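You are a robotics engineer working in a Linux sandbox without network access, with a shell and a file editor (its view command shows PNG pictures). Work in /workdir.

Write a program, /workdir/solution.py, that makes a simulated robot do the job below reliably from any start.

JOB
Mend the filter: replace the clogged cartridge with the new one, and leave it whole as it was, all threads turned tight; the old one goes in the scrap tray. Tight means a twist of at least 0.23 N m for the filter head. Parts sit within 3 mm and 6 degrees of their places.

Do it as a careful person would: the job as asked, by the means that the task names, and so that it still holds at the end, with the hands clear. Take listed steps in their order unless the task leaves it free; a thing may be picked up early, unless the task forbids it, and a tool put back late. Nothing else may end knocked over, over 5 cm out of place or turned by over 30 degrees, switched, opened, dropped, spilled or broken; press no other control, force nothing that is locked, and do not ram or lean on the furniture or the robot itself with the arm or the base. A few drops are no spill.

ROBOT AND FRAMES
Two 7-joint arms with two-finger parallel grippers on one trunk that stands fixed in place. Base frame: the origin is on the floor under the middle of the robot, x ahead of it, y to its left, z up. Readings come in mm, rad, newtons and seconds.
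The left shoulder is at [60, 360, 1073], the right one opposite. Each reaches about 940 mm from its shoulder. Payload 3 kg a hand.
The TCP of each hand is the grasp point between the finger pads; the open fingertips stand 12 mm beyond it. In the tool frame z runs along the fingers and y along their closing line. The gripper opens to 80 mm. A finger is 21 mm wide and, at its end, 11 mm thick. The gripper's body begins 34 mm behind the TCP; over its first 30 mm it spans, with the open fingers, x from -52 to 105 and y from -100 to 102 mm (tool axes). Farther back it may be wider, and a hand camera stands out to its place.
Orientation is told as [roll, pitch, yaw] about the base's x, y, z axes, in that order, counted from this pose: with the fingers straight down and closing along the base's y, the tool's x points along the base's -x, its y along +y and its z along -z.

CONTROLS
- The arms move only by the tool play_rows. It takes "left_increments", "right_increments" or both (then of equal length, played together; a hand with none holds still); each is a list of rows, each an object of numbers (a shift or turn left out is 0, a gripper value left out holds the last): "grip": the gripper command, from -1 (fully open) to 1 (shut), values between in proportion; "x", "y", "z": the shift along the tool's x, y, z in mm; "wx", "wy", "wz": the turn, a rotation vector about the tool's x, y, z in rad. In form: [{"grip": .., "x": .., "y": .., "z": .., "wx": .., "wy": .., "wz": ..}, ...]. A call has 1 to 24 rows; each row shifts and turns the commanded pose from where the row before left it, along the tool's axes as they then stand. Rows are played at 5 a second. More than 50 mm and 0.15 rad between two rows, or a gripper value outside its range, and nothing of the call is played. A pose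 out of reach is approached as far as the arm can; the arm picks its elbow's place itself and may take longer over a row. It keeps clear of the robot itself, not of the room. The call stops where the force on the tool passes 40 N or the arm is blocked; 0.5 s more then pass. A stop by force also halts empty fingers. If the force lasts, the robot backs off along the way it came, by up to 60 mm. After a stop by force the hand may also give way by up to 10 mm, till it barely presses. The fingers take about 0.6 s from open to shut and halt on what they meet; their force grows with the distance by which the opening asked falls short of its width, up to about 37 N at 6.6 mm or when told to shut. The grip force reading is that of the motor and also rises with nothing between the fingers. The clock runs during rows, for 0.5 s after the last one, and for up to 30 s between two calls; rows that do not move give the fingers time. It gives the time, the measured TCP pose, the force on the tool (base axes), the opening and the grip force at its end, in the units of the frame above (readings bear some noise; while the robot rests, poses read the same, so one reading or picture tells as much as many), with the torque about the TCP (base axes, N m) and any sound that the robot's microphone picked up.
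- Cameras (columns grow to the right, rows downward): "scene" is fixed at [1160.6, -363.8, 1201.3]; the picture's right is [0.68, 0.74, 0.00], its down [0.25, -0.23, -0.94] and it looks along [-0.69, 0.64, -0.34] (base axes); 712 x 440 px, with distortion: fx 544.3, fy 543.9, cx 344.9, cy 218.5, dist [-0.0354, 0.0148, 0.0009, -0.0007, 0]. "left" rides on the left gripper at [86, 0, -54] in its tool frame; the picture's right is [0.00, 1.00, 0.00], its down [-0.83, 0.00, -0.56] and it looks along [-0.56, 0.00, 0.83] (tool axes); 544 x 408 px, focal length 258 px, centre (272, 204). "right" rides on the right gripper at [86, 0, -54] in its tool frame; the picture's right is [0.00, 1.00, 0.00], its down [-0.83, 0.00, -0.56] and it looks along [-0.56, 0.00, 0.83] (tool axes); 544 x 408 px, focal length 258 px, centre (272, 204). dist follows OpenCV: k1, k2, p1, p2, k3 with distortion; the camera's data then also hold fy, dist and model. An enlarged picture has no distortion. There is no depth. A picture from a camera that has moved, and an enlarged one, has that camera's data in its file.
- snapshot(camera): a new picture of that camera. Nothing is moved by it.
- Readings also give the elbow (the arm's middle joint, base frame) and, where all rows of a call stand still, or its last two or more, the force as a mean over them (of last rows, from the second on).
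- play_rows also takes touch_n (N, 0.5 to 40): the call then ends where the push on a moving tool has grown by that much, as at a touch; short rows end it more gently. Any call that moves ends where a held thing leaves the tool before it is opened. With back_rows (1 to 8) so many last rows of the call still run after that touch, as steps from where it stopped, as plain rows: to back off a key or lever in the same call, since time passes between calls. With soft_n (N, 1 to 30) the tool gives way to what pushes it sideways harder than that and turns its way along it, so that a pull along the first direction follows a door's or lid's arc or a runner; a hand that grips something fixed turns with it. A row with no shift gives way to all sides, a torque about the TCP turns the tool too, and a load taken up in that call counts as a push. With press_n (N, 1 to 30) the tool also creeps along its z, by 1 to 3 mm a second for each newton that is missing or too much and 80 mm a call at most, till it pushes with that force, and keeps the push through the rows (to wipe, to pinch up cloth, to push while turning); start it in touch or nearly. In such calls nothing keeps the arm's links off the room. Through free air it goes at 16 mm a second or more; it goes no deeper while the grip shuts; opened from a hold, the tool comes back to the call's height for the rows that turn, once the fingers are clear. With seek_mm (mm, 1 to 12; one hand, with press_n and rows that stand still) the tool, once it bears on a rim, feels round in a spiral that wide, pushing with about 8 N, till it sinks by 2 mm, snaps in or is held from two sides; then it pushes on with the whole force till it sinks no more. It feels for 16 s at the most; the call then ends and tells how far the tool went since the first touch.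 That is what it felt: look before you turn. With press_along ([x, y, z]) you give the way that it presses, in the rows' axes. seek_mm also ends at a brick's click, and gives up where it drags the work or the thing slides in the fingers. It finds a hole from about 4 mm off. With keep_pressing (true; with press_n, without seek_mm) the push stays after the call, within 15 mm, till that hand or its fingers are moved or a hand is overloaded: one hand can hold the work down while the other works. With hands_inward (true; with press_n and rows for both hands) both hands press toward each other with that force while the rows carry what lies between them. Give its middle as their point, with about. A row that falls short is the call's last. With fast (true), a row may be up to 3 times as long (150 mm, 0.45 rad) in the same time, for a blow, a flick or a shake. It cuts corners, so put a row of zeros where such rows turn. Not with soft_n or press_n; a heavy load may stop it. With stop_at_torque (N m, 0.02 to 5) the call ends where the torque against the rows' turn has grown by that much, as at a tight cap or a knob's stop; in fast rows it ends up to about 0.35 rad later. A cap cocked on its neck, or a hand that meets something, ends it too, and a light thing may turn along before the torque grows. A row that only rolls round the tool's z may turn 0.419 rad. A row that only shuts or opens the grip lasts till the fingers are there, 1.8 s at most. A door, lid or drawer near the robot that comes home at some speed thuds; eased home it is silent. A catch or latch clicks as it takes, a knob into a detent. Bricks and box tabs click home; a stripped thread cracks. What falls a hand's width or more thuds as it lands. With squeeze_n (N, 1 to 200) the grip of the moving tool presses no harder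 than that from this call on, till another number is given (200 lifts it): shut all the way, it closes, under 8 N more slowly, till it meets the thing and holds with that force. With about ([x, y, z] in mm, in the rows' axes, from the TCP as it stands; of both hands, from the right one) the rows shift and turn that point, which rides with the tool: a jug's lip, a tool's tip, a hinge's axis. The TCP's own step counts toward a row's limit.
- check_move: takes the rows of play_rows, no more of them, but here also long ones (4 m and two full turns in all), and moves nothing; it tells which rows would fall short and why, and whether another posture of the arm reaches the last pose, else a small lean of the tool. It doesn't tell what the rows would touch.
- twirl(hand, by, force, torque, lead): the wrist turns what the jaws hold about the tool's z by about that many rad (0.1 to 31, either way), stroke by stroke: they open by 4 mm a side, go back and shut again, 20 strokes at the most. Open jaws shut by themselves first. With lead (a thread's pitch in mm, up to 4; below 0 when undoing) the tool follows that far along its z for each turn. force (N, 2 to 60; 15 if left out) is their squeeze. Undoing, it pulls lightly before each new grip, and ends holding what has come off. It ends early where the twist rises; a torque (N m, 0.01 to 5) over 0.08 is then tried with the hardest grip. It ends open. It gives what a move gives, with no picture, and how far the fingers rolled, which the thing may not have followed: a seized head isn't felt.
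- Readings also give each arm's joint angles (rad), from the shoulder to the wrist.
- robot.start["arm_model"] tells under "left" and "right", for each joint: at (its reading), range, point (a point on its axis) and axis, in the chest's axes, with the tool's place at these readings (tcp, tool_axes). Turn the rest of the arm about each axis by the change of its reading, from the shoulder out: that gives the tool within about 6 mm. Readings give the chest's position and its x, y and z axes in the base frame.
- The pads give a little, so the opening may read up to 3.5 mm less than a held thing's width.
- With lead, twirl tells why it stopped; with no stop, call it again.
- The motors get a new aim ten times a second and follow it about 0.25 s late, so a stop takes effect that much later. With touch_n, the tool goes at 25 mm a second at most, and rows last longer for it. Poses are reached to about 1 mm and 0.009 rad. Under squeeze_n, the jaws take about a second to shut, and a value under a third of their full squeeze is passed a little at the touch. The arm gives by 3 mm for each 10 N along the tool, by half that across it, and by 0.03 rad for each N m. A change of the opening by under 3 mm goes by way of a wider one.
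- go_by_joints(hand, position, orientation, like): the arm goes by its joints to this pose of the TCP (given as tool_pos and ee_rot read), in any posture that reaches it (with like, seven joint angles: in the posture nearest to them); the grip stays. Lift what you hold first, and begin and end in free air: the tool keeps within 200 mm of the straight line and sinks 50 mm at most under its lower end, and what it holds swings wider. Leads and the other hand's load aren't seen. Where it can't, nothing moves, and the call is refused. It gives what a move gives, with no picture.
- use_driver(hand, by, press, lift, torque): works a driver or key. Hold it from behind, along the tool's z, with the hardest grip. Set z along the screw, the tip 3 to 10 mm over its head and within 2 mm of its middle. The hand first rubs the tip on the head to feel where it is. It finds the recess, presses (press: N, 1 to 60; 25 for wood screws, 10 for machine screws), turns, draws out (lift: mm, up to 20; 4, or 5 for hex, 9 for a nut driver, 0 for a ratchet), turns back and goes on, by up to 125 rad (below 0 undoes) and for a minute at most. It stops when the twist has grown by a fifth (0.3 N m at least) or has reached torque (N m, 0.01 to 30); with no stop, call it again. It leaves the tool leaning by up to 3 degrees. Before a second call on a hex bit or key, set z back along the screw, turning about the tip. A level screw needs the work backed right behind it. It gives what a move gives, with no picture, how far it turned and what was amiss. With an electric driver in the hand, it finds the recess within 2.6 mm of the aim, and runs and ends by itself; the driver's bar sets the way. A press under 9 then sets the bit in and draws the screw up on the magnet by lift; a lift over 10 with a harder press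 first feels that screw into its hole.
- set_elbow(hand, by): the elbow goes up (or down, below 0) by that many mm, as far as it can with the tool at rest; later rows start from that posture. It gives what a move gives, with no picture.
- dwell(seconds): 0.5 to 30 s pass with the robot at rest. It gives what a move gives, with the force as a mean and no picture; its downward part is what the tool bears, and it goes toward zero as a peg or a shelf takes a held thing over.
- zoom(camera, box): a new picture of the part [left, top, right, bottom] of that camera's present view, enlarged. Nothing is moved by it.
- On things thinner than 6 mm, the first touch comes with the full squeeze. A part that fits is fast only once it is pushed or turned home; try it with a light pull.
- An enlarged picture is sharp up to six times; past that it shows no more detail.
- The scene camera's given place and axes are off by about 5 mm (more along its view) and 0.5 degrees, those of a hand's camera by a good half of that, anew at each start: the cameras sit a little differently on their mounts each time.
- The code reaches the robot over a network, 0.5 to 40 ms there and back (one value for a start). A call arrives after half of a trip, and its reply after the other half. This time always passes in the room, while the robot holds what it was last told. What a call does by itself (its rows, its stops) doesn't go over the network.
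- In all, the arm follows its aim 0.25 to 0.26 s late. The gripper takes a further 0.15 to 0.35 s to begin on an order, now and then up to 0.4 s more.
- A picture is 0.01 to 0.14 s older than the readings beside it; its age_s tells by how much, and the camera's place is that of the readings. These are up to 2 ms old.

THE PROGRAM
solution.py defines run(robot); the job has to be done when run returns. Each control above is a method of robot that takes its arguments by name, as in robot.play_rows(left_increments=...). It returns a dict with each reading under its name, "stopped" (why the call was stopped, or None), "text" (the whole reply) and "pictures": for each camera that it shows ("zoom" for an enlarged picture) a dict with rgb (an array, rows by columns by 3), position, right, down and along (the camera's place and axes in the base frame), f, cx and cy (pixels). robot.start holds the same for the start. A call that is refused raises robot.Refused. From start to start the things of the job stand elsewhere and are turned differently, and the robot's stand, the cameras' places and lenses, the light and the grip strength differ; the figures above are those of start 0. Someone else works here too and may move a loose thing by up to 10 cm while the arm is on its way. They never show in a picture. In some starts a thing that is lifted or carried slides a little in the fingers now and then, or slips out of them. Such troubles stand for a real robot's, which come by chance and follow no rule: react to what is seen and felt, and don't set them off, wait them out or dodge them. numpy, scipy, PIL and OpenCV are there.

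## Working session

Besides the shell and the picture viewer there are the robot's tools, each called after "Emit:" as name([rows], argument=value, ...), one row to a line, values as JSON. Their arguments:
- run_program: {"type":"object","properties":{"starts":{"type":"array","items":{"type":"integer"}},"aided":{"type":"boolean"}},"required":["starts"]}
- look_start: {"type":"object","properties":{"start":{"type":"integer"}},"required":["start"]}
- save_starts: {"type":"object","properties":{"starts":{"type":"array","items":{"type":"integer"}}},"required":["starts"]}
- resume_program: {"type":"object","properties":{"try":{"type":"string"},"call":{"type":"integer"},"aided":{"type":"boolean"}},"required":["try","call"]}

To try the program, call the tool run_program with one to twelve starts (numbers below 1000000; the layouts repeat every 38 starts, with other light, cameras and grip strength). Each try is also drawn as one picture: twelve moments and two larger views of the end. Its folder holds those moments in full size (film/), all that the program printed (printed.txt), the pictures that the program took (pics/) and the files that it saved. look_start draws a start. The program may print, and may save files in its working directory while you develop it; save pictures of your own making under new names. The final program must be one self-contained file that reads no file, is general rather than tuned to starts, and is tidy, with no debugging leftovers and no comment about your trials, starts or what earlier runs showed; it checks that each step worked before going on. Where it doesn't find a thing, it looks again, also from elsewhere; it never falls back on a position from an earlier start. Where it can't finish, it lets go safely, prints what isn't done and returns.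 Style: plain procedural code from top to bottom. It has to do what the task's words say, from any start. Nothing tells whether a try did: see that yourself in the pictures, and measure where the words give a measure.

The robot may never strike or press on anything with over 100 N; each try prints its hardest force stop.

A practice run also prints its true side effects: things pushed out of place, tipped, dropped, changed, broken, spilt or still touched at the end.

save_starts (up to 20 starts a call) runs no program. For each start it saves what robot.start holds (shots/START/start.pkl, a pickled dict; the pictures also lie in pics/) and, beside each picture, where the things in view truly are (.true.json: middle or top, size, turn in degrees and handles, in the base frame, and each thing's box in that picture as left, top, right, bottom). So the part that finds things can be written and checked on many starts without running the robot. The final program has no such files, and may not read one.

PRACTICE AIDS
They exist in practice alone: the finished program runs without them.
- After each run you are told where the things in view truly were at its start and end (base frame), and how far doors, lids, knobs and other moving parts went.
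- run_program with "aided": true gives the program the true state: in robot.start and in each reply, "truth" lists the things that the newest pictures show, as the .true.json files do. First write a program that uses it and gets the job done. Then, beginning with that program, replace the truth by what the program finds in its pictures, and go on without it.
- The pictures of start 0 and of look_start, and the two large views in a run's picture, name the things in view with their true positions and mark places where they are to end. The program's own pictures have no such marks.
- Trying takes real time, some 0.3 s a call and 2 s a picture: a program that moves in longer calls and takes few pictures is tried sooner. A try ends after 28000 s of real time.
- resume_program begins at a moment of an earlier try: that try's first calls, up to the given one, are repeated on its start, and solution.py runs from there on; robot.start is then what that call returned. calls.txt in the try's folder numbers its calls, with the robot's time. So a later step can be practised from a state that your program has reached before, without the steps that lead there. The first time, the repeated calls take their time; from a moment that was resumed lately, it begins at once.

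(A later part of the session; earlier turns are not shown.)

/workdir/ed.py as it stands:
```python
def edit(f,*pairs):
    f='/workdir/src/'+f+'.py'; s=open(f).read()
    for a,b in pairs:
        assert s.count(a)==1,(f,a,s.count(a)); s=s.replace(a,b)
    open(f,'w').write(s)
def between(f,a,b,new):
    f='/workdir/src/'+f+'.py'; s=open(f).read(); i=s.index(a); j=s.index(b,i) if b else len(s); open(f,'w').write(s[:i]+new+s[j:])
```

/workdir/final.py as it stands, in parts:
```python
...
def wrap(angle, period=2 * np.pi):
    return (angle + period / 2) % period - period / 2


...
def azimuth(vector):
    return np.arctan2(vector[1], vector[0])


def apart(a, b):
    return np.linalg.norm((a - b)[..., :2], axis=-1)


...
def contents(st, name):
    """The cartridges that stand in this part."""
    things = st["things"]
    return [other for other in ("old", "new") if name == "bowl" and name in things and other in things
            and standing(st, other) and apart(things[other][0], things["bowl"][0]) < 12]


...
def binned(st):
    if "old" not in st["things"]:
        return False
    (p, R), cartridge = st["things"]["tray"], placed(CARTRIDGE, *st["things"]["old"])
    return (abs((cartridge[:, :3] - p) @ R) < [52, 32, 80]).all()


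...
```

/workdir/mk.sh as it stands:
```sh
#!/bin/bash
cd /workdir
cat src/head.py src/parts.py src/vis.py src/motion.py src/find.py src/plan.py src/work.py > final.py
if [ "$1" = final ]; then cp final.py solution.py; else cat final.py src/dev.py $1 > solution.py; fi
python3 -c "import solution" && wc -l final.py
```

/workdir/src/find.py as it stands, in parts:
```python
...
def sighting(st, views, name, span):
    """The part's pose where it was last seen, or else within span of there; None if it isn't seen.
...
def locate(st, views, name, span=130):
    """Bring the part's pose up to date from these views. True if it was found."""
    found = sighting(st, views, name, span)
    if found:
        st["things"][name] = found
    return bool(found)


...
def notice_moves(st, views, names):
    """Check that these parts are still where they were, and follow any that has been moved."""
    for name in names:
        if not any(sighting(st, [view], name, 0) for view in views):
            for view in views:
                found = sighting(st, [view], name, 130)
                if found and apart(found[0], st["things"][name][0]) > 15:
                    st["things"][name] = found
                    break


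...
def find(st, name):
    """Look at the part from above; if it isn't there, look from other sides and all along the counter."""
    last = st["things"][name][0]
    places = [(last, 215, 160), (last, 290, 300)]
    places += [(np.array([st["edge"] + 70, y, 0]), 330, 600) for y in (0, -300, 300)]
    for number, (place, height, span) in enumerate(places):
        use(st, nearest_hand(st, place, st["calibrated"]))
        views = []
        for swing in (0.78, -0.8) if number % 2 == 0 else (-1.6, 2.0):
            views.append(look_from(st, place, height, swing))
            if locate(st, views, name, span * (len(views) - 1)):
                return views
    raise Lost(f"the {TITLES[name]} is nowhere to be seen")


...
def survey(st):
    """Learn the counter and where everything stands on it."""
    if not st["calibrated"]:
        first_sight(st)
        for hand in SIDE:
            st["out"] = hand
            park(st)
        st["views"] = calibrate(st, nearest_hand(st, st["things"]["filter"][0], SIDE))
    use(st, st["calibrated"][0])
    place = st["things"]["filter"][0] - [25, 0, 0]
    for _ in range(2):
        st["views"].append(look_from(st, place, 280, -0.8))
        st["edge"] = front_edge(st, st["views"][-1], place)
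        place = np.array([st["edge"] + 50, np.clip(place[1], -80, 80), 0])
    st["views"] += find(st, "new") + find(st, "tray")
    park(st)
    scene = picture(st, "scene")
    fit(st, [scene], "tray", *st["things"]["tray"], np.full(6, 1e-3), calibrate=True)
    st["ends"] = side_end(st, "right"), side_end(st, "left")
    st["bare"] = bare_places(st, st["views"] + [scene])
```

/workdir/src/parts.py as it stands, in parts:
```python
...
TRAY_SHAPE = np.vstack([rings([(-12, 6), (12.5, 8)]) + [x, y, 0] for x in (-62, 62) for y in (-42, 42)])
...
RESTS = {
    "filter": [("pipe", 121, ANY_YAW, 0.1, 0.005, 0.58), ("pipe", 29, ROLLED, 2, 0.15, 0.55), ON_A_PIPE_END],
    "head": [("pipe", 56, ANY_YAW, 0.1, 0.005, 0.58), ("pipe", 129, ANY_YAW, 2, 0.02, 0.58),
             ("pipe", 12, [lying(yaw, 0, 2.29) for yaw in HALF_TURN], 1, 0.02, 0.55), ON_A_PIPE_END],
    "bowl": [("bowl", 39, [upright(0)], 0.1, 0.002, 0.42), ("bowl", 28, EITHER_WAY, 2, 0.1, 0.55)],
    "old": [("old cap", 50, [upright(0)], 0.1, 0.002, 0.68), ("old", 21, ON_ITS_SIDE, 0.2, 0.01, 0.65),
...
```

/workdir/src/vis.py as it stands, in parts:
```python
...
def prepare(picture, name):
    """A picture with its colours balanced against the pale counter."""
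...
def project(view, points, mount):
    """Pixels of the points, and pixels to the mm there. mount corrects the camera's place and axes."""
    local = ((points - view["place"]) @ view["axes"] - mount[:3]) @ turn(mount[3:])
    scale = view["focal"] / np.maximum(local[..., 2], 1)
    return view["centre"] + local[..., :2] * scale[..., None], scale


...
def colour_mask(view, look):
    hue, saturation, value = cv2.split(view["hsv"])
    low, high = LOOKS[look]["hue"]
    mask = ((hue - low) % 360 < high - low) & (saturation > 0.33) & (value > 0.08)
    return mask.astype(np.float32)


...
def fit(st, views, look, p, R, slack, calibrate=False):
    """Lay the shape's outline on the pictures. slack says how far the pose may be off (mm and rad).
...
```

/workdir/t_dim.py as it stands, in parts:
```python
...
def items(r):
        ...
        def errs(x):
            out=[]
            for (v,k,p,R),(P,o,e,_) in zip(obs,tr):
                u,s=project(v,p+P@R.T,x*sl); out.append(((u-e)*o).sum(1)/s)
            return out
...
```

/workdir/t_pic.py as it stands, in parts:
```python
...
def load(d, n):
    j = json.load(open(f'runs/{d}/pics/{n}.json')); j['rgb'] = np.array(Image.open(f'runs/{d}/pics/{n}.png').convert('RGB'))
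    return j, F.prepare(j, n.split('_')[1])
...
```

```bash
cd /workdir && grep -E 'NOTICED|  shift ' runs/036_start143/out.txt | head -14 | cut -c1-150; python3 - <<'E'
import pickle, cv2, numpy as np, final as F
from PIL import Image
L=pickle.load(open('runs/036_start143/log.pkl','rb'))
T=[]
for n in (255,256,257,258):
    e=L[n]; im=cv2.imdecode(e['pic']['rgb'],1)[:,:,::-1].copy(); v=F.prepare(dict(e['pic'],rgb=im),e['camera'])
    print(n,e['camera'],e['caller'],{k:p.round().tolist() for k,(p,R) in e['things'].items() if k in('old','new')})
    for k,c in (('old',(255,0,255)),('new',(0,255,255))):
        px=F.project(v,(e['things'][k][0]+47*F.UP)[None],e['mount'][e['camera']])[0][0]; cv2.circle(im,tuple(int(x) for x in px),4,c,1)
    T.append(cv2.resize(im,(544,408)) if e['camera']!='scene' else cv2.resize(im,(660,408)))
Image.fromarray(np.vstack([np.hstack(T[:2]),np.hstack(T[2:])])).save('v/a.png')
E
```

```text
  56.5  shift filter at_the_edge
 278.3  shift old in_the_tray
 330.8  shift new in_the_bowl
 339.1   NOTICED old [ 628.6 -148.7  833.8] -> [ 648.6 -190.5  833.8] err [ 19.6 -41.5  -0.2] tilt 0/0 <<<<
 382.3  shift old in_the_tray
 390.6   NOTICED new [530.4 -40.  834.8] -> [550.7 -83.2 829.8] err [ 20.7 -43.2  -5.2] tilt 0/0 <<<<
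 419.5  shift bowl at_the_edge
 427.4   NOTICED old [ 628.4 -150.   833.8] -> [ 646.8 -185.6  829.8] err [ 17.8 -35.6  -4.2] tilt 0/0 <<<<
 460.3  shift old in_the_tray
 469.5   NOTICED new [550.7 -83.2 829.8] -> [555.9  -4.6 829.8] err [ 25.9 -45.6  -5.2] tilt 0/0 <<<<
 503.9  shift bowl at_the_edge
 511.2   NOTICED new [555.9  -4.6 829.8] -> [529.7  41.5 834.8] err [-0.3  0.5 -0.2] tilt 0/0
 511.2   NOTICED old [ 628.  -149.9  833.8] -> [ 645.  -183.   829.8] err [ 17.  -33.   -4.2] tilt 0/0 <<<<
 542.3  shift old in_the_tray
255 right ['hover', 'close_look', 'look_from'] {'new': [553.0, -15.0, 830.0], 'old': [628.0, -150.0, 834.0]}
256 scene ['advance', 'shift', 'hover'] {'new': [531.0, 93.0, 835.0], 'old': [628.0, -150.0, 834.0]}
257 right ['shift', 'hover', 'close_look'] {'new': [531.0, 93.0, 835.0], 'old': [645.0, -182.0, 830.0]}
258 scene ['advance', 'shift', 'hover'] {'new': [532.0, 91.0, 835.0], 'old': [645.0, -182.0, 830.0]}
```

View /workdir/v/a.png

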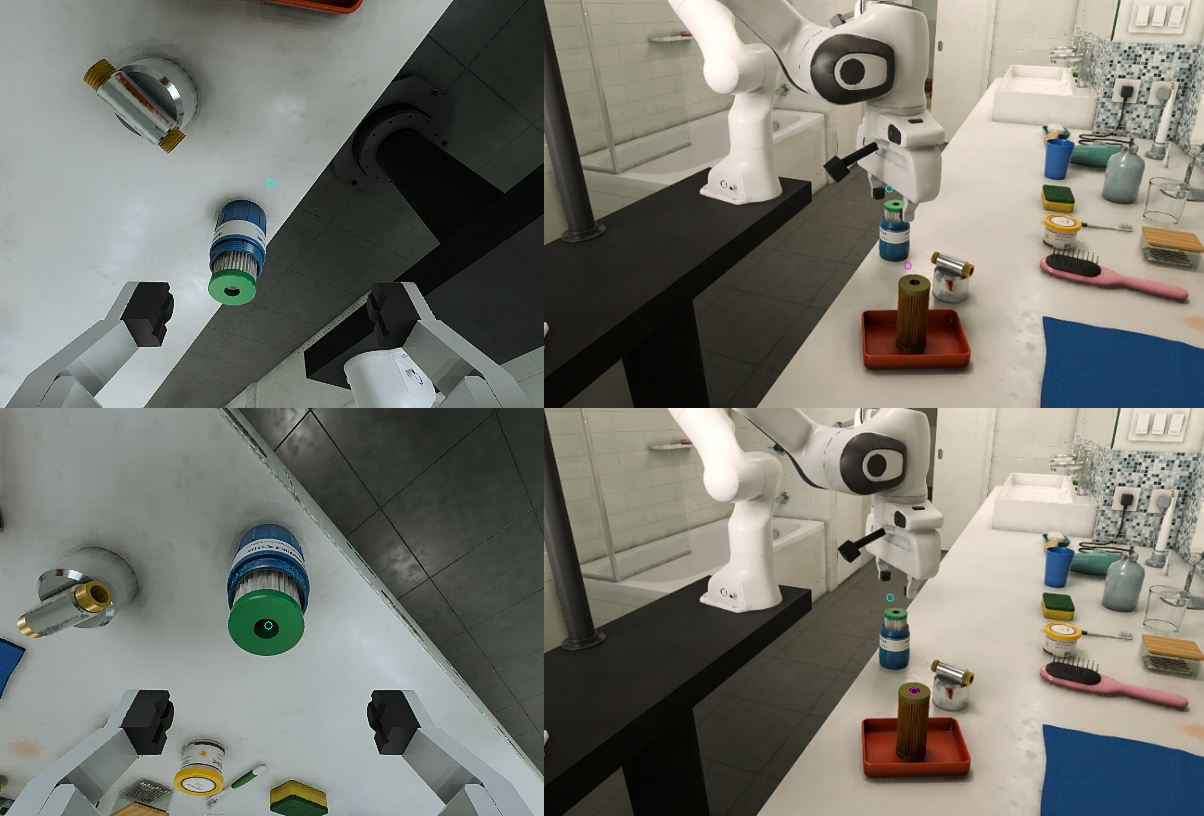

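```bash
cd /workdir && cat > t_scene.py <<'E'
import pickle, glob, sys, cv2, numpy as np, final as F
from PIL import Image
N={'filter head':'head','new cartridge':'new','scrap tray':'tray','filter bowl':'bowl'}
rows=[]
for d in sorted(glob.glob('runs/03[0-46]_start*')):
    L=pickle.load(open(d+'/log.pkl','rb'))
    n=next(i for i,e in enumerate(L) if e['camera']=='scene' and e['caller'][-1]=='survey'); e=L[n]; m=L[n+1]['mount']['scene']
    rows.append((d[5:],e,m))
pickle.dump(rows,open('scene_rows.pkl','wb'))
out=[]
for d,e,m in rows:
    v=F.prepare(dict(e['pic'],rgb=cv2.imdecode(e['pic']['rgb'],1)[:,:,::-1]),'scene'); p=e['things']['tray'][0][None]
    (a,s),(b,_)=F.project(v,p,np.zeros(6)),F.project(v,p,m)
    st=dict(mount={'scene':m}); sh=F.fit(st,[v],'tray',*e['things']['tray'],np.full(6,1e-3))[2]
    out.append((round(float(np.linalg.norm(b-a)),1),d,(b-a)[0].round(1).tolist(),round(float(sh),2),round(float(s[0]),2)))
for o in sorted(out)[-6:]: print(o)
print(np.percentile([o[0] for o in out],[50,90]),np.percentile([o[3] for o in out],[0,5,25,50]))
d,e,m=next(r for r in rows if r[0]=='036_start143'); im=cv2.imdecode(e['pic']['rgb'],1)[:,:,::-1].copy(); v=F.prepare(dict(e['pic'],rgb=im),'scene')
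mk=np.repeat((F.colour_mask(v,'tray')*255).astype(np.uint8)[...,None],3,2); p,R=e['things']['tray']
for mm,c in((np.zeros(6),(0,255,0)),(m,(255,0,255))):
    h=cv2.convexHull(F.project(v,p+F.TRAY_SHAPE@R.T,mm)[0].astype(np.int32)); cv2.polylines(mk,[h],True,c,1)
x,y=F.project(v,p[None],m)[0][0].astype(int)
Image.fromarray(np.hstack([cv2.resize(i[y-70:y+70,x-100:x+100],None,fx=3,fy=3,interpolation=0) for i in(im,mk)])).save('v/a.png')
E
python3 t_scene.py
```

```text
(9.1, '031_start50', [-2.2, 8.8], 0.98, 0.82)
(9.1, '033_start92', [7.7, -4.9], 1.0, 0.79)
(10.2, '034_start120', [7.6, 6.8], 1.0, 0.87)
(11.0, '034_start124', [2.4, -10.7], 1.0, 0.84)
(11.3, '036_start146', [10.1, -5.0], 1.0, 0.74)
(23.6, '036_start143', [-11.1, -20.8], 0.45, 0.81)
[4.25 8.59] [0.33  0.483 0.88  1.   ]
```

View /workdir/v/a.png

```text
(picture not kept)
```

```bash
cd /workdir && head -8 runs/036_start143/out.txt | cut -c1-220; grep -h 'tray' runs/036_start143/out.txt | grep -E 'locate|NOTICED' | head -5 | cut -c1-200; echo; grep -h -E 'locate #\[[0-9, ]+\] tray' runs/03[0-46]_start*/out.txt | grep -E '<<<<|NOT|dyaw -?[0-9]{2}|dyaw -?[3-9]\.' | cut -c1-170 | head -20; echo; grep -H NOTICED runs/03[0-46]_start*/out.txt | grep -v start143 | cut -c6-170
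```

```text
   0.0  survey 
   0.0   first_sight counter 767.5 tray [ 650.  -133.3  780. ] err [ 20.   14.7 -12. ] dyaw -67.0 tilt 0/0 <<<< | filter [637.1   5.4 888.5] err [ -8.9   6.4 -12.5] dyaw 65.0 tilt 0/0 <<<< | new [552.2  68.3 817.5] err [
  41.0   calibrate left counter 779.8 mount [-0.2 -0.4  0.8] [-0.1 -0.  -0. ] [646.6  -0.2 900.8] err [ 0.6  0.8 -0.2] dyaw 0.4 tilt 0/0 [0.88, 0.88] [6s]
  44.8   front_edge 482.5775178061905 
  46.4   front_edge 483.5775178061905 
  50.0   locate #[5] new [557.1  76.6 829.8] err [ 0.1  0.6 -0.2] tilt 0/0 [1.0] 
  52.4   locate #[6] tray [ 655.7 -157.3  792.3] err [25.7 -9.3  0.3] dyaw 89.9 tilt 0/0 <<<< [0.42] 
  56.5  survey bare 2995 ends (np.float64(-403.32937384965567), np.float64(638.5967129409263)) scene [  3.1   6.  -12.9] 
  52.4   locate #[6] tray [ 655.7 -157.3  792.3] err [25.7 -9.3  0.3] dyaw 89.9 tilt 0/0 <<<< [0.42] 
 318.6   locate #[25] tray [ 627.9 -147.7  792.3] err [-2.1  0.3  0.3] dyaw -0.5 tilt 0/0 [0.26, 0.09, 0.72, 0.17, 0.07, 0.17, 0.08] 
 322.6   locate #[26] tray [ 627.9 -149.7  792.3] err [-2.1 -1.7  0.3] dyaw -0.6 tilt 0/0 [0.79] 
 410.3   locate #[40] tray [ 627.6 -149.8  792.3] err [-2.4 -1.8  0.3] dyaw -0.5 tilt 0/0 [0.79] 
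 492.3   locate #[54] tray [ 628.  -149.9  792.3] err [-2.  -1.9  0.3] dyaw -0.5 tilt 0/0 [0.67] 

  48.0   locate #[6] tray [679.5 -83.9 792.4] err [ 19.5 -18.9   0.4] dyaw 89.9 tilt 0/0 <<<< [0.41] 
  48.2   locate #[6] tray NOT FOUND [0.04] 
  50.8   locate #[6] tray NOT FOUND [0.11] 
 712.4   locate #[45] tray [678.6  55.3 792.4] err [-3.4  2.3  0.4] dyaw -0.4 tilt 0/0 <<<< [0.84] 
  50.5   locate #[6] tray [762.8  -5.4 792.3] err [-3.2  2.6  0.3] dyaw 0.2 tilt 0/0 <<<< [1.0] 
 327.9   locate #[25] tray [762.8  -5.  792.3] err [-3.2  3.   0.3] dyaw 0.2 tilt 0/0 <<<< [0.59] 
 703.4   locate #[45] tray [762.4 -10.1 792.3] err [-3.6 -2.1  0.3] dyaw 0.0 tilt 0/0 <<<< [0.88] 
  49.7   locate #[6] tray [744.9 -50.3 792.2] err [-20.1 -21.3   0.2] dyaw 89.2 tilt 0/0 <<<< [0.42] 
  49.8   locate #[6] tray NOT FOUND [0.04] 
 320.7   locate #[25] tray [756.8 -67.5 792.2] err [-3.2 -2.5  0.2] dyaw -0.3 tilt 0/0 <<<< [0.69] 
 324.9   locate #[26] tray [756.8 -67.5 792.2] err [-3.2 -2.5  0.2] dyaw -0.2 tilt 0/0 <<<< [0.6] 
 327.5   locate #[26] tray NOT FOUND [0.12, 0.01, 0.0, 0.01, 0.0, 0.01, 0.01] 
  52.1   locate #[6] tray NOT FOUND [0.09] 
  50.4   locate #[6] tray [769.  149.6 792.3] err [25.  10.6  0.3] dyaw -89.6 tilt 0/0 <<<< [0.42] 
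  53.5   locate #[6] tray [ 778.3 -108.   792.3] err [-3.7  2.   0.3] dyaw 0.5 tilt 0/0 <<<< [0.98] 
  54.7   locate #[6] tray NOT FOUND [0.4] 
  53.6   locate #[6] tray NOT FOUND [0.16] 
  55.2   locate #[6] tray NOT FOUND [0.16] 
  52.6   locate #[6] tray NOT FOUND [0.07] 
  52.0   locate #[6] tray NOT FOUND [0.08] 

030_start46/out.txt:  56.4   NOTICED tray [679.5 -83.9 792.4] -> [ 659.8 -100.4  792.4] err [ -0.2 -35.4   0.4] dyaw -0.4 tilt 0/0 <<<<
032_start64/out.txt:  59.2   NOTICED tray [744.9 -50.3 792.2] -> [762.4 -29.  792.2] err [-2.6 -0.   0.2] dyaw -0.6 tilt 0/0
```

```bash
cd /workdir && python3 - <<'E'
from ed import *
edit('find', ('''            if locate(st, views, name, span * (len(views) - 1)):
''','''            if locate(st, views, name, span if len(views) > 1 or len(RESTS[name]) == 1 else 0):
'''),('''    fit(st, [scene], "tray", *st["things"]["tray"], np.full(6, 1e-3), calibrate=True)
''','''    if fit(st, [scene], "tray", *st["things"]["tray"], np.full(6, 1e-3), calibrate=True)[2] < 0.55:
        st["mount"]["scene"] = np.zeros(6)
'''),('''    """Check that these parts are still where they were, and follow any that has been moved."""
    for name in names:
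        if not any(sighting(st, [view], name, 0) for view in views):
            for view in views:
''','''    """Check that these parts are still where they were, and follow any that has been moved.

    That a cartridge has left the bowl or the tray is believed only from the first view, the close one.
    """
    for name in names:
        stowed = name in contents(st, "bowl") or name == "old" and binned(st)
        if not any(sighting(st, [view], name, 0) for view in views):
            for view in views[:1] if stowed else views:
'''))
E
./mk.sh && cat > t_tray.py <<'E'
import pickle, glob, cv2, numpy as np, final as F
from multiprocessing import Pool
def work(d):
    L=pickle.load(open(d+'/log.pkl','rb')); V=lambda e: F.prepare(dict(e['pic'],rgb=cv2.imdecode(e['pic']['rgb'],1)[:,:,::-1]),e['camera'])
    n=next(i for i,e in enumerate(L) if e['camera']=='scene' and e['caller'][-1]=='survey'); sc=L[n]
    t=next(t for e in L for t in e['truth'] or [] if t['name']=='scrap tray')
    k=next(i for i in range(n) if L[i]['caller'][-2:]==['find','look_from'] and F.apart(np.array(L[i]['pic']['position']),L[i]['things']['tray'][0])<100 and i>=6); e=L[k]
    st=dict(mount=dict(e['mount']),things=dict(e['things']),counter=e['counter'],bare=None,missed=[])
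    ok=F.locate(st,[V(e)],'tray',160); p,R=st['things']['tray']
    s=F.fit(st,[V(sc)],'tray',p,R,np.full(6,1e-3),calibrate=True)[2]
    v=V(sc); errs=[]
    for nm,look in(('new','new cap'),('filter','pipe')):
        q=F.sighting(st,[v],nm,0); errs.append(None if q is None else int(F.apart(q[0],sc['things'][nm][0])))
    return d[5:],ok,round(float(F.apart(p,np.array(t['centre']))),1),round(float(np.degrees(F.wrap(F.azimuth(R[:,0])-np.radians(t['yaw']),np.pi))),1),round(float(s),2),errs
if __name__=='__main__':
    r=Pool(2).map(work,sorted(glob.glob('runs/03[0-46]_start*')))
    print(len(r),[x for x in r if not x[1] or x[2]>4 or abs(x[3])>2 or x[4]<.7 or any(e is None or e>12 for e in x[5])])
E
python3 t_tray.py | sed 's/), (/)\n(/g'
```

```text
1467 final.pyTraceback (most recent call last):
  File "/workdir/t_tray.py", line 17, in <module>
    print(len(r),[x for x in r if not x[1] or x[2]>4 or abs(x[3])>2 or x[4]<.7 or any(e is None or e>12 for e in x[5])])
                                      ~^^^
TypeError: 'NoneType' object is not subscriptable
```

```bash
cd /workdir && sed -i "s/k=next(i for i in range(n) if .*); e=L\[k\]/k=next((i for i in range(6,n) if L[i]['things']['new'][0][2]!=L[5]['things']['new'][0][2] or not np.array_equal(L[i]['things']['new'][0],L[5]['things']['new'][0])),n-1); e=L[k]/" t_tray.py && python3 t_tray.py | sed 's/), (/)\n(/g'
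```

```text
72 [('030_start41', True, 3.3, -0.7, 1.0, [None, None])
('030_start43', True, 2.3, 0.1, 0.78, [5, None])
('030_start46', True, 1.6, -0.1, 1.0, [None, 9])
('030_start47', True, 2.3, 0.1, 0.99, [None, 12])
('030_start49', True, 3.1, -0.1, 0.98, [3, None])
('031_start50', True, 1.7, 0.3, 0.98, [None, 3])
('031_start52', True, 1.6, -0.3, 1.0, [None, 5])
('031_start57', True, 1.2, 0.1, 1.0, [None, 2])
('031_start58', True, 3.0, 0.4, 1.0, [4, None])
('031_start59', True, 3.9, 0.1, 1.0, [3, None])
('031_start61', True, 3.9, -0.4, 1.0, [None, 6])
('032_start63', True, 4.1, 0.2, 1.0, [3, 7])
('032_start64', True, 4.3, -1.1, 0.66, [5, 6])
('032_start67', True, 1.6, 0.0, 0.94, [0, None])
('032_start68', True, 3.2, -0.2, 0.83, [None, 3])
('032_start73', True, 2.7, -0.0, 1.0, [7, None])
('033_start109', True, 3.5, -0.2, 1.0, [None, 4])
('033_start110', True, 2.4, -0.3, 0.56, [6, None])
('033_start76', True, 0.9, 0.1, 1.0, [13, 9])
('033_start82', True, 0.8, -0.2, 1.0, [None, 3])
('033_start87', True, 0.9, -0.0, 0.78, [3, None])
('033_start99', True, 1.6, -0.5, 0.99, [None, 5])
('034_start114', True, 1.3, -0.2, 1.0, [8, None])
('034_start115', True, 4.0, 0.5, 0.55, [7, 3])
('034_start117', True, 1.1, -0.3, 0.89, [None, 5])
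('034_start119', True, 2.4, -0.0, 0.57, [3, None])
('034_start122', True, 0.8, -0.0, 1.0, [None, 4])
('034_start124', True, 1.9, 0.3, 1.0, [None, 4])
('036_start138', True, 3.7, 0.2, 1.0, [3, 17])
('036_start140', True, 2.3, -0.1, 0.65, [3, 1])
('036_start143', True, 1.8, -0.1, 1.0, [None, 1])]
```

```bash
cd /workdir && sed -i 's/calibrate=True)\[2\] < 0.55:/calibrate=True)[2] < 0.5:/' src/find.py && ./mk.sh && cat > t_weak.py <<'E'
import re, glob, sys, numpy as np, collections
S = collections.defaultdict(list)
for f in sorted(g for r in sys.argv[1].split(',') for g in glob.glob(f'runs/{r}_start*/out.txt')):
    if '036_start143' in f: continue
    for l in open(f):
        m = re.search(r'locate #\[([\d, ]+)\] (\w+) \[.*?\] err \[(.*?)\]( dyaw (\S+))? tilt (\d+)/(\d+)(.*?)\[([\d., ]+)\]', l)
        if m and 'stale' not in m[8]:
            e = np.linalg.norm([float(x) for x in m[3].split()]); y = abs(float(m[5] or 0)); sh = [float(x) for x in m[9].split(',')]
            S[m[2]].append((round(e, 1), y, max(sh), f[5:-8], m[1], m[7]))
        m = re.search(r'locate #\[([\d, ]+)\] (\w+) NOT FOUND', l)
        if m: S[m[2] + ' none'].append(f[5:-8] + '#' + m[1])
for k, v in sorted(S.items()):
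    if 'none' in k: print(k, len(v), v[:14] if k[:4] in ('bowl', 'new ', 'old ') else ''); continue
    a = np.array([x[:3] for x in v]); print(k, len(v), 'err', np.percentile(a[:, 0], [50, 90, 99]).round(1), 'share', np.percentile(a[:, 2], [1, 5, 50]).round(2))
    print('    ', [tuple(map(str, x)) for x in sorted(v, reverse=True) if x[0] > 5.5 or x[1] > 5][:7])
E
python3 t_weak.py 030,031,032,033,034,036 | tr -d "'" | cut -c1-520
```

```text
1467 final.py
bowl 251 err [1.4 2.5 4.8] share [0.32 0.35 0.49]
     [(9.8, 0.0, 0.32, 034_start119, 82, 0), (9.1, 0.0, 0.31, 034_start119, 83, 0)]
bowl none 7 [030_start49#39, 033_start87#51, 033_start87#53, 034_start120#46, 034_start124#30, 034_start125#30, 034_start125#32]
filter 559 err [1.  1.7 2.3] share [0.59 0.68 0.84]
     [(6.3, 2.8, 0.69, 036_start146, 49, 89)]
filter none 10 
head 408 err [1.1 2.  3.8] share [0.61 0.71 0.84]
     [(1382.9, 7.2, 0.58, 032_start74, 30, 31, 131), (41.9, 9.7, 0.56, 034_start119, 33, 34, 107), (5.9, 9.8, 0.65, 034_start119, 41, 107), (4.7, 9.3, 0.65, 034_start119, 39, 107)]
head none 71 
new 261 err [1.  1.6 3. ] share [0.94 0.97 1.  ]
     []
new none 19 [030_start39#5, 030_start39#5, 6, 030_start39#7, 030_start39#7, 8, 030_start39#9, 030_start39#9, 10, 030_start39#11, 030_start39#11, 12, 030_start39#13, 030_start49#57, 031_start60#5, 031_start60#5, 6, 031_start60#7, 031_start60#7, 8]
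old 265 err [0.8 1.5 2. ] share [0.88 0.96 1.  ]
     []
old none 1 [033_start110#42]
tray 279 err [2.3 3.5 9.4] share [0.44 0.57 0.88]
     [(29.3, 89.2, 0.42, 032_start64, 6, 0), (27.2, 89.9, 0.41, 030_start46, 6, 0), (27.2, 89.6, 0.42, 033_start88, 6, 0)]
tray none 11 
```

Emit:
run_program(starts=[143,147,148,149,150,151,152,153,154,155,156,157], aided=true)

```text
start 143: the program ran to its end; ended at 726 s after 390 calls; force stops 0; side effects: none; picture: runs/037_start143/film.png
truly, at the start (base frame, mm): filter bowl middle [646.0, -1.0, 819.0], turned -65.0 degrees; new cartridge middle [557.0, 76.0, 830.0], turned 167.0 degrees; filter head middle [646.0, -1.0, 879.0], turned -65.0 degrees; tray top [630.0, -148.0, 784.0], turned -158.0 degrees; scrap tray middle [630.0, -148.0, 792.0], turned -158.0 degrees; lid middle [830.0, 250.0, 828.0], turned -90.0 degrees; body butter jar middle [830.0, 250.0, 805.0], turned -90.0 degrees; hairbrush middle [910.0, 129.0, 800.0], turned 172.0 degrees; toothbrush middle [890.0, 360.0, 788.0], turned 8.0 degrees; sponge middle [830.0, 470.0, 796.0]; right upper drawer middle [664.0, 300.0, 633.0], slid to 0.0 (shut 0.0, open 410.0)
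truly, at the end (base frame, mm): filter bowl middle [648.0, -2.0, 819.0], turned -66.0 degrees; new cartridge middle [648.0, -1.0, 835.0], turned 167.0 degrees; filter head middle [648.0, -2.0, 879.0], turned -64.0 degrees; clogged cartridge middle [630.0, -149.0, 834.0], turned -68.0 degrees; tray top [630.0, -148.0, 784.0], turned -158.0 degrees
truly, parts that move: right upper drawer slides from 0 (shut) to 410 (open) mm: 0 at the start, 0 to 0 on the way, 0 at the end; counter cupboard door turns from 0 (shut) to 105 (open) degrees: 0 at the start, 0 to 0 on the way, 0 at the end
Trouble: the filter head isn't felt where it was seen

start 147: the program ran to its end; ended at 1193 s after 419 calls; force stops 0; side effects: sf head on the floor; picture: runs/037_start147/film.png
truly, at the start (base frame, mm): filter bowl middle [771.0, 205.0, 819.0], turned -81.0 degrees; new cartridge middle [762.0, 86.0, 830.0], turned 63.0 degrees; filter head middle [771.0, 205.0, 879.0], turned -81.0 degrees; tray top [647.0, 80.0, 784.0], turned -84.0 degrees; scrap tray middle [647.0, 80.0, 792.0], turned -84.0 degrees
truly, at the end (base frame, mm): filter bowl middle [632.0, -130.0, 819.0], turned -82.0 degrees; new cartridge middle [632.0, -130.0, 835.0], turned 63.0 degrees; filter head middle [-268.0, -464.0, 51.0], turned 41.0 degrees; clogged cartridge middle [644.0, 84.0, 834.0], turned -66.0 degrees; tray top [646.0, 85.0, 784.0], turned -86.0 degrees
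truly, parts that move: right upper drawer slides from 0 (shut) to 410 (open) mm: 0 at the start, 0 to 0 on the way, 0 at the end; counter cupboard door turns from 0 (shut) to 105 (open) degrees: 0 at the start, 0 to 0 on the way, 0 at the end
Trouble: the filter head isn't where it was
Trouble: the filter head is nowhere to be seen
Trouble: the filter head is nowhere to be seen
Trouble: the filter head is nowhere to be seen
Trouble: the filter head is nowhere to be seen
Trouble: the filter head is nowhere to be seen
Trouble: the filter head is nowhere to be seen
Trouble: the filter head is nowhere to be seen
Not done: the filter is not screwed shut on the new cartridge
Not done: the filter is not back in its place

start 148: the program ran to its end; ended at 1709 s after 1157 calls; force stops 0; side effects: none; picture: runs/037_start148/film.png
truly, at the start (base frame, mm): filter bowl middle [755.0, -82.0, 819.0], turned -68.0 degrees; new cartridge middle [767.0, 33.0, 830.0], turned 87.0 degrees; filter head middle [755.0, -82.0, 879.0], turned -68.0 degrees; tray top [810.0, -215.0, 784.0], turned 0.0 degrees; scrap tray middle [810.0, -215.0, 792.0], turned 0.0 degrees
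truly, at the end (base frame, mm): filter bowl middle [731.0, 0.0, 819.0], turned -68.0 degrees; new cartridge middle [730.0, 0.0, 835.0], turned 87.0 degrees; filter head middle [813.0, -110.0, 814.0], turned -69.0 degrees; clogged cartridge middle [803.0, -329.0, 830.0], turned -66.0 degrees; tray top [810.0, -215.0, 784.0], turned 0.0 degrees; scrap tray middle [810.0, -215.0, 792.0], turned 0.0 degrees; face cloth middle [1151.0, -169.0, 783.0]
truly, parts that move: counter cupboard door turns from 0 (shut) to 105 (open) degrees: 0 at the start, 0 to 0 on the way, 0 at the end; right upper drawer slides from 0 (shut) to 410 (open) mm: 0 at the start, 0 to 0 on the way, 0 at the end
Trouble: the hand met something over the filter head
CRASH        ~~~~^^^^^^^
  File "solution.py", line 1450, in run
    if not advance(st):
           ~~~~~~~^^^^
  File "solution.py", line 1568, in advance
    if st['now']['clock'] > 1700: raise SystemError('too long')
                                  ^^^^^^^^^^^^^^^^^^^^^^^^^^^^^
SystemError: too long

start 149: the program ran to its end; ended at 766 s after 416 calls; force stops 0; side effects: none; picture: runs/037_start149/film.png
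truly, at the start (base frame, mm): filter bowl middle [782.0, -37.0, 819.0], turned -40.0 degrees; new cartridge middle [845.0, 145.0, 830.0], turned 92.0 degrees; filter head middle [782.0, -37.0, 879.0], turned -40.0 degrees; tray top [710.0, -165.0, 784.0], turned 0.0 degrees; scrap tray middle [710.0, -165.0, 792.0], turned 0.0 degrees
truly, at the end (base frame, mm): filter bowl middle [782.0, -37.0, 819.0], turned -37.0 degrees; filter head middle [782.0, -37.0, 879.0], turned -40.0 degrees; clogged cartridge middle [708.0, -166.0, 834.0], turned 1.0 degrees; tray top [710.0, -165.0, 784.0], turned 0.0 degrees
truly, parts that move: counter cupboard door turns from 0 (shut) to 105 (open) degrees: 0 at the start, 0 to 0 on the way, 0 at the end; right upper drawer slides from 0 (shut) to 410 (open) mm: 0 at the start, 0 to 0 on the way, 0 at the end
Trouble: a part slipped out of the fingers
Trouble: a part slipped out of the fingers

start 150: the program ran to its end; ended at 716 s after 388 calls; force stops 0; side effects: none; picture: runs/037_start150/film.png
truly, at the start (base frame, mm): filter bowl middle [751.0, 68.0, 819.0], turned -30.0 degrees; new cartridge middle [655.0, 223.0, 830.0], turned -78.0 degrees; filter head middle [751.0, 68.0, 879.0], turned -30.0 degrees; tray top [632.0, 36.0, 784.0], turned -90.0 degrees; scrap tray middle [632.0, 36.0, 792.0], turned -90.0 degrees; lid middle [880.0, 350.0, 828.0], turned -90.0 degrees; body butter jar middle [880.0, 350.0, 805.0], turned -90.0 degrees; hairbrush middle [960.0, 229.0, 800.0], turned 172.0 degrees
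truly, at the end (base frame, mm): filter bowl middle [751.0, 68.0, 819.0], turned -31.0 degrees; new cartridge middle [751.0, 69.0, 835.0], turned -83.0 degrees; filter head middle [751.0, 68.0, 879.0], turned -31.0 degrees; clogged cartridge middle [631.0, 36.0, 834.0], turned -25.0 degrees; tray top [632.0, 36.0, 784.0], turned -90.0 degrees
truly, parts that move: right upper drawer slides from 0 (shut) to 410 (open) mm: 0 at the start, 0 to 0 on the way, 0 at the end; counter cupboard door turns from 0 (shut) to 105 (open) degrees: 0 at the start, 0 to 0 on the way, 0 at the end
Trouble: a part slipped out of the fingers

start 151: the program ran to its end; ended at 652 s after 339 calls; force stops 0; side effects: none; picture: runs/037_start151/film.png
truly, at the start (base frame, mm): filter bowl middle [808.0, 77.0, 819.0], turned -22.0 degrees; new cartridge middle [844.0, 177.0, 830.0], turned -123.0 degrees; filter head middle [808.0, 77.0, 879.0], turned -22.0 degrees; tray top [710.0, -65.0, 784.0], turned 0.0 degrees; scrap tray middle [710.0, -65.0, 792.0], turned 0.0 degrees
truly, at the end (base frame, mm): filter bowl middle [808.0, 77.0, 819.0], turned -23.0 degrees; filter head middle [808.0, 77.0, 879.0], turned -22.0 degrees; clogged cartridge middle [709.0, -64.0, 834.0], turned -20.0 degrees; tray top [710.0, -65.0, 784.0], turned 0.0 degrees
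truly, parts that move: counter cupboard door turns from 0 (shut) to 105 (open) degrees: 0 at the start, 0 to 0 on the way, 0 at the end; right upper drawer slides from 0 (shut) to 410 (open) mm: 0 at the start, 0 to 0 on the way, 0 at the end

start 152: the program ran to its end; ended at 700 s after 361 calls; force stops 0; side effects: none; picture: runs/037_start152/film.png
truly, at the start (base frame, mm): filter bowl middle [656.0, 282.0, 819.0], turned -55.0 degrees; new cartridge middle [811.0, 323.0, 830.0], turned -14.0 degrees; filter head middle [656.0, 282.0, 879.0], turned -55.0 degrees; tray top [710.0, -15.0, 784.0], turned 0.0 degrees; scrap tray middle [710.0, -15.0, 792.0], turned 0.0 degrees
truly, at the end (base frame, mm): filter bowl middle [657.0, 283.0, 819.0], turned -56.0 degrees; filter head middle [657.0, 283.0, 879.0], turned -55.0 degrees; clogged cartridge middle [713.0, -15.0, 834.0], turned -69.0 degrees; tray top [710.0, -15.0, 784.0], turned 0.0 degrees
truly, parts that move: right upper drawer slides from 0 (shut) to 410 (open) mm: 0 at the start, 0 to 0 on the way, 0 at the end; counter cupboard door turns from 0 (shut) to 105 (open) degrees: 0 at the start, 0 to 0 on the way, 0 at the end

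start 153: the program ran to its end; ended at 863 s after 479 calls; force stops 0; side effects: none; picture: runs/037_start153/film.png
truly, at the start (base frame, mm): filter bowl middle [769.0, 91.0, 819.0], turned -71.0 degrees; new cartridge middle [858.0, 28.0, 830.0], turned -85.0 degrees; filter head middle [769.0, 91.0, 879.0], turned -71.0 degrees; tray top [782.0, -110.0, 784.0], turned 111.0 degrees; scrap tray middle [782.0, -110.0, 792.0], turned 111.0 degrees
truly, at the end (base frame, mm): filter bowl middle [769.0, 92.0, 819.0], turned -69.0 degrees; new cartridge middle [769.0, 92.0, 835.0], turned -35.0 degrees; filter head middle [769.0, 92.0, 879.0], turned -70.0 degrees; clogged cartridge middle [783.0, -111.0, 834.0], turned -76.0 degrees; tray top [782.0, -110.0, 784.0], turned 111.0 degrees
truly, parts that move: right upper drawer slides from 0 (shut) to 410 (open) mm: 0 at the start, 0 to 0 on the way, 0 at the end; counter cupboard door turns from 0 (shut) to 105 (open) degrees: 0 at the start, 0 to 0 on the way, 0 at the end
Trouble: a part slipped out of the fingers
Trouble: a part slipped out of the fingers
Trouble: something is in the way of the new cartridge

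start 154: the program ran to its end; ended at 1014 s after 529 calls; force stops 0; side effects: none; picture: runs/037_start154/film.png
truly, at the start (base frame, mm): filter bowl middle [600.0, -10.0, 819.0], turned -34.0 degrees; new cartridge middle [725.0, -96.0, 830.0], turned -124.0 degrees; filter head middle [600.0, -10.0, 879.0], turned -34.0 degrees; tray top [610.0, -215.0, 784.0], turned 0.0 degrees; scrap tray middle [610.0, -215.0, 792.0], turned 0.0 degrees; lid middle [830.0, 250.0, 828.0], turned -90.0 degrees
truly, at the end (base frame, mm): filter bowl middle [601.0, -11.0, 819.0], turned -35.0 degrees; new cartridge middle [602.0, -11.0, 835.0], turned -125.0 degrees; filter head middle [601.0, -11.0, 879.0], turned -34.0 degrees; clogged cartridge middle [610.0, -215.0, 834.0], turned -45.0 degrees; tray top [610.0, -215.0, 784.0], turned 0.0 degrees; scrap tray middle [610.0, -215.0, 792.0], turned 0.0 degrees
truly, parts that move: right upper drawer slides from 0 (shut) to 410 (open) mm: 0 at the start, 0 to 0 on the way, 0 at the end; counter cupboard door turns from 0 (shut) to 105 (open) degrees: 0 at the start, 0 to 0 on the way, 0 at the end
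Trouble: a part slipped out of the fingers
Trouble: a part slipped out of the fingers

start 155: the program ran to its end; ended at 726 s after 389 calls; force stops 0; side effects: none; picture: runs/037_start155/film.png
truly, at the start (base frame, mm): filter bowl middle [686.0, 142.0, 819.0], turned -95.0 degrees; new cartridge middle [692.0, 42.0, 830.0], turned -28.0 degrees; filter head middle [686.0, 142.0, 879.0], turned -95.0 degrees; tray top [685.0, -90.0, 784.0], turned -2.0 degrees; scrap tray middle [685.0, -90.0, 792.0], turned -2.0 degrees; lid middle [880.0, 300.0, 828.0], turned -90.0 degrees; body butter jar middle [880.0, 300.0, 805.0], turned -90.0 degrees
truly, at the end (base frame, mm): filter bowl middle [686.0, 142.0, 819.0], turned -95.0 degrees; new cartridge middle [685.0, 142.0, 835.0], turned -28.0 degrees; filter head middle [686.0, 142.0, 879.0], turned -95.0 degrees; clogged cartridge middle [684.0, -89.0, 834.0], turned -75.0 degrees; tray top [685.0, -90.0, 784.0], turned -3.0 degrees
truly, parts that move: right upper drawer slides from 0 (shut) to 410 (open) mm: 0 at the start, 0 to 0 on the way, 0 at the end; counter cupboard door turns from 0 (shut) to 105 (open) degrees: 0 at the start, 0 to 0 on the way, 0 at the end
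Trouble: a part slipped out of the fingers

start 156: the program ran to its end; ended at 796 s after 427 calls; force stops 0; side effects: none; picture: runs/037_start156/film.png
truly, at the start (base frame, mm): filter bowl middle [726.0, 118.0, 819.0], turned -128.0 degrees; new cartridge middle [577.0, 282.0, 830.0], turned -142.0 degrees; filter head middle [726.0, 118.0, 879.0], turned -128.0 degrees; tray top [554.0, 86.0, 784.0], turned 108.0 degrees; scrap tray middle [554.0, 86.0, 792.0], turned 108.0 degrees; lid middle [830.0, 400.0, 828.0], turned -90.0 degrees; body butter jar middle [830.0, 400.0, 805.0], turned -90.0 degrees
truly, at the end (base frame, mm): filter bowl middle [727.0, 118.0, 819.0], turned -128.0 degrees; filter head middle [727.0, 118.0, 879.0], turned -127.0 degrees; clogged cartridge middle [555.0, 85.0, 834.0], turned -118.0 degrees; tray top [554.0, 86.0, 784.0], turned 108.0 degrees
truly, parts that move: right upper drawer slides from 0 (shut) to 410 (open) mm: 0 at the start, 0 to 0 on the way, 0 at the end; counter cupboard door turns from 0 (shut) to 105 (open) degrees: 0 at the start, 0 to 0 on the way, 0 at the end
Trouble: a part slipped out of the fingers
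Trouble: a part slipped out of the fingers

start 157: the program ran to its end; ended at 677 s after 364 calls; force stops 0; side effects: none; picture: runs/037_start157/film.png
truly, at the start (base frame, mm): filter bowl middle [729.0, 134.0, 819.0], turned -74.0 degrees; new cartridge middle [851.0, 203.0, 830.0], turned -51.0 degrees; filter head middle [729.0, 134.0, 879.0], turned -74.0 degrees; tray top [760.0, -65.0, 784.0], turned 0.0 degrees; scrap tray middle [760.0, -65.0, 792.0], turned 0.0 degrees
truly, at the end (base frame, mm): filter bowl middle [728.0, 134.0, 819.0], turned -75.0 degrees; filter head middle [728.0, 134.0, 879.0], turned -74.0 degrees; clogged cartridge middle [757.0, -66.0, 834.0], turned -68.0 degrees; tray top [760.0, -65.0, 784.0], turned 0.0 degrees
truly, parts that move: counter cupboard door turns from 0 (shut) to 105 (open) degrees: 0 at the start, 0 to 0 on the way, 0 at the end; right upper drawer slides from 0 (shut) to 410 (open) mm: 0 at the start, 0 to 0 on the way, 0 at the end
```

```bash
cd /workdir && awk '/undo_thread [lr]/{c=1} c' runs/037_start147/out.txt | head -36 | cut -c1-235
```

```text
 259.1  undo_thread l [ 633.3 -130.5  929.2] yaw 0.08 lean 0.01 w 24.0 turned 85 
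 265.3  route to [704.5 -38.  838. ] n 12 z [120, 120, 93, 25] 
 271.7  slide #20 head [704.9 -40.3 861.3] err [-0.1 -1.2  0.3] dyaw 0.5 tilt 0/0 True True [-0.5  0.   0.8] [-0.  -0.8  0.1] 
 278.0  release l [704.6 -38.  838.4] yaw -1.41 lean 0.01 w 24.0 ['head [704.9 -40.  836.1]']
 282.2  locate #[21] head [705.3 -38.6 835.7] err [ 0.3 -0.6 -0.3] dyaw 0.3 tilt 0/0 [0.8] 
 282.2  shift old in_the_tray
 301.5   locate #[22] old [ 634.3 -129.7  834.7] err [ 1.3  0.3 -0.3] tilt 0/0 [1.0] 
 311.9   seize old l [ 634.5 -129.6  873.3] yaw -0.78 lean 0.00 w 40.6 dz -0.4 
 311.9   route to [645.6  81.5 872.3] n 26 z [98, 98, 89, 89, 89, 89, 46, 46, 46] 
 321.8   slide #25 old [654.2 -14.1 900.2] err [ 1.2 -0.1 -0.8] tilt 10/11 True True [-6.8  1.3 -1.5] [-2.1 -8.5 -0.5] SLID
 321.8   locate #[25] tray [646.9  82.8 792.2] err [-0.1  2.8  0.2] dyaw -1.1 tilt 0/0 [0.63] 
 321.8   route to [645.8  83.7 871.5] n 8 z [87, 45, 45] 
 326.2   SOUND ['heard: thud, thud']
 326.2   slide #26 old [644.6  82.5 849.9] err [ 0.6  0.5 -1.1] tilt 1/2 True True [ 1.  -0.4 -0.3] [ 0.2 -0.1  0.4] 
 326.2   locate #[26] tray [644.5  86.3 792.2] err [-1.5  1.3  0.2] dyaw -0.3 tilt 0/0 [0.53, 0.12, 0.0, 0.12, 0.42, 0.03, 0.11] 
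 333.9   release l [643.3  87.  871.9] yaw -0.56 lean 0.15 w 40.7 ['old [644.4  86.  834.1]']
 337.9   locate #[27] old [645.   84.4 833.7] err [ 1.   0.4 -0.3] tilt 0/0 [1.0] 
 337.9  shift new in_the_bowl
 344.4   locate #[28] new [762.9  86.3 829.7] err [ 0.9  0.3 -0.3] tilt 0/0 [1.0] 
 354.9   seize new l [762.7  87.6 869. ] yaw -0.39 lean 0.00 w 40.8 dz 0.3 
 354.9   route to [ 631.9 -130.3  874. ] n 22 z [12, 12, 88, 88, 88, 88, 97, 97] 
 364.3   slide #31 new [ 633.1 -131.2  931.8] err [ 1.1 -0.2 -0.2] tilt 0/1 True True [ 0.1 -0.3  0.1] [-0.2  1.5  0.1] 
 364.3   locate #[31] bowl [ 633.7 -129.8  818.7] err [ 0.7  0.2 -0.3] tilt 0/0 [0.47] 
 373.8   release l [ 632.4 -129.7  873.6] yaw -0.39 lean 0.00 w 40.8 ['new [ 633.  -130.   834.3]']
 378.0   locate #[32] new [ 633.2 -130.1  834.7] err [ 1.2 -0.1 -0.3] tilt 0/0 [1.0] 
 378.0   locate #[32] bowl [ 632.4 -129.6  818.7] err [ 0.4  0.4 -0.3] tilt 0/0 [0.51] 
 378.0  shift head on_the_bowl
 385.7   locate #[33] head NOT FOUND [0.0] 
 390.3   locate #[34] head NOT FOUND [0.0, 0.16, 0.22, 0.15, 0.18, 0.18, 0.24] 
 390.3   !! shift Trouble("the filter head isn't where it was")
 390.3  AT l [705.  -38.7 973.8] yaw -0.11 lean 0.00 w 80.0 #35 bowl [632.0, -130.0, 819.0] y-82.0 t0 | new [632.0, -130.0, 835.0] y63.0 t0 | head [-268.0, -464.0, 51.0] y41.0 t131 | tray [646.0, 85.0, 792.0] y-86.0 t0 | old [644.0, 84
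 390.3  let_go 
 394.3  look_over 
 401.4   locate #[37] head NOT FOUND [0.0] 
 404.9   locate #[37, 38] head NOT FOUND [0.0, 0.12, 0.11, 0.15, 0.14, 0.11, 0.14, 0.08, 0.12, 0.03, 0.08, 0.08, 0.11, 0.05, 0.12, 0.12, 0.06, 0.05, 0.07, 0.21, 0.07, 0.07] [3s]
 410.5   locate #[39] head NOT FOUND [0.0] 
```

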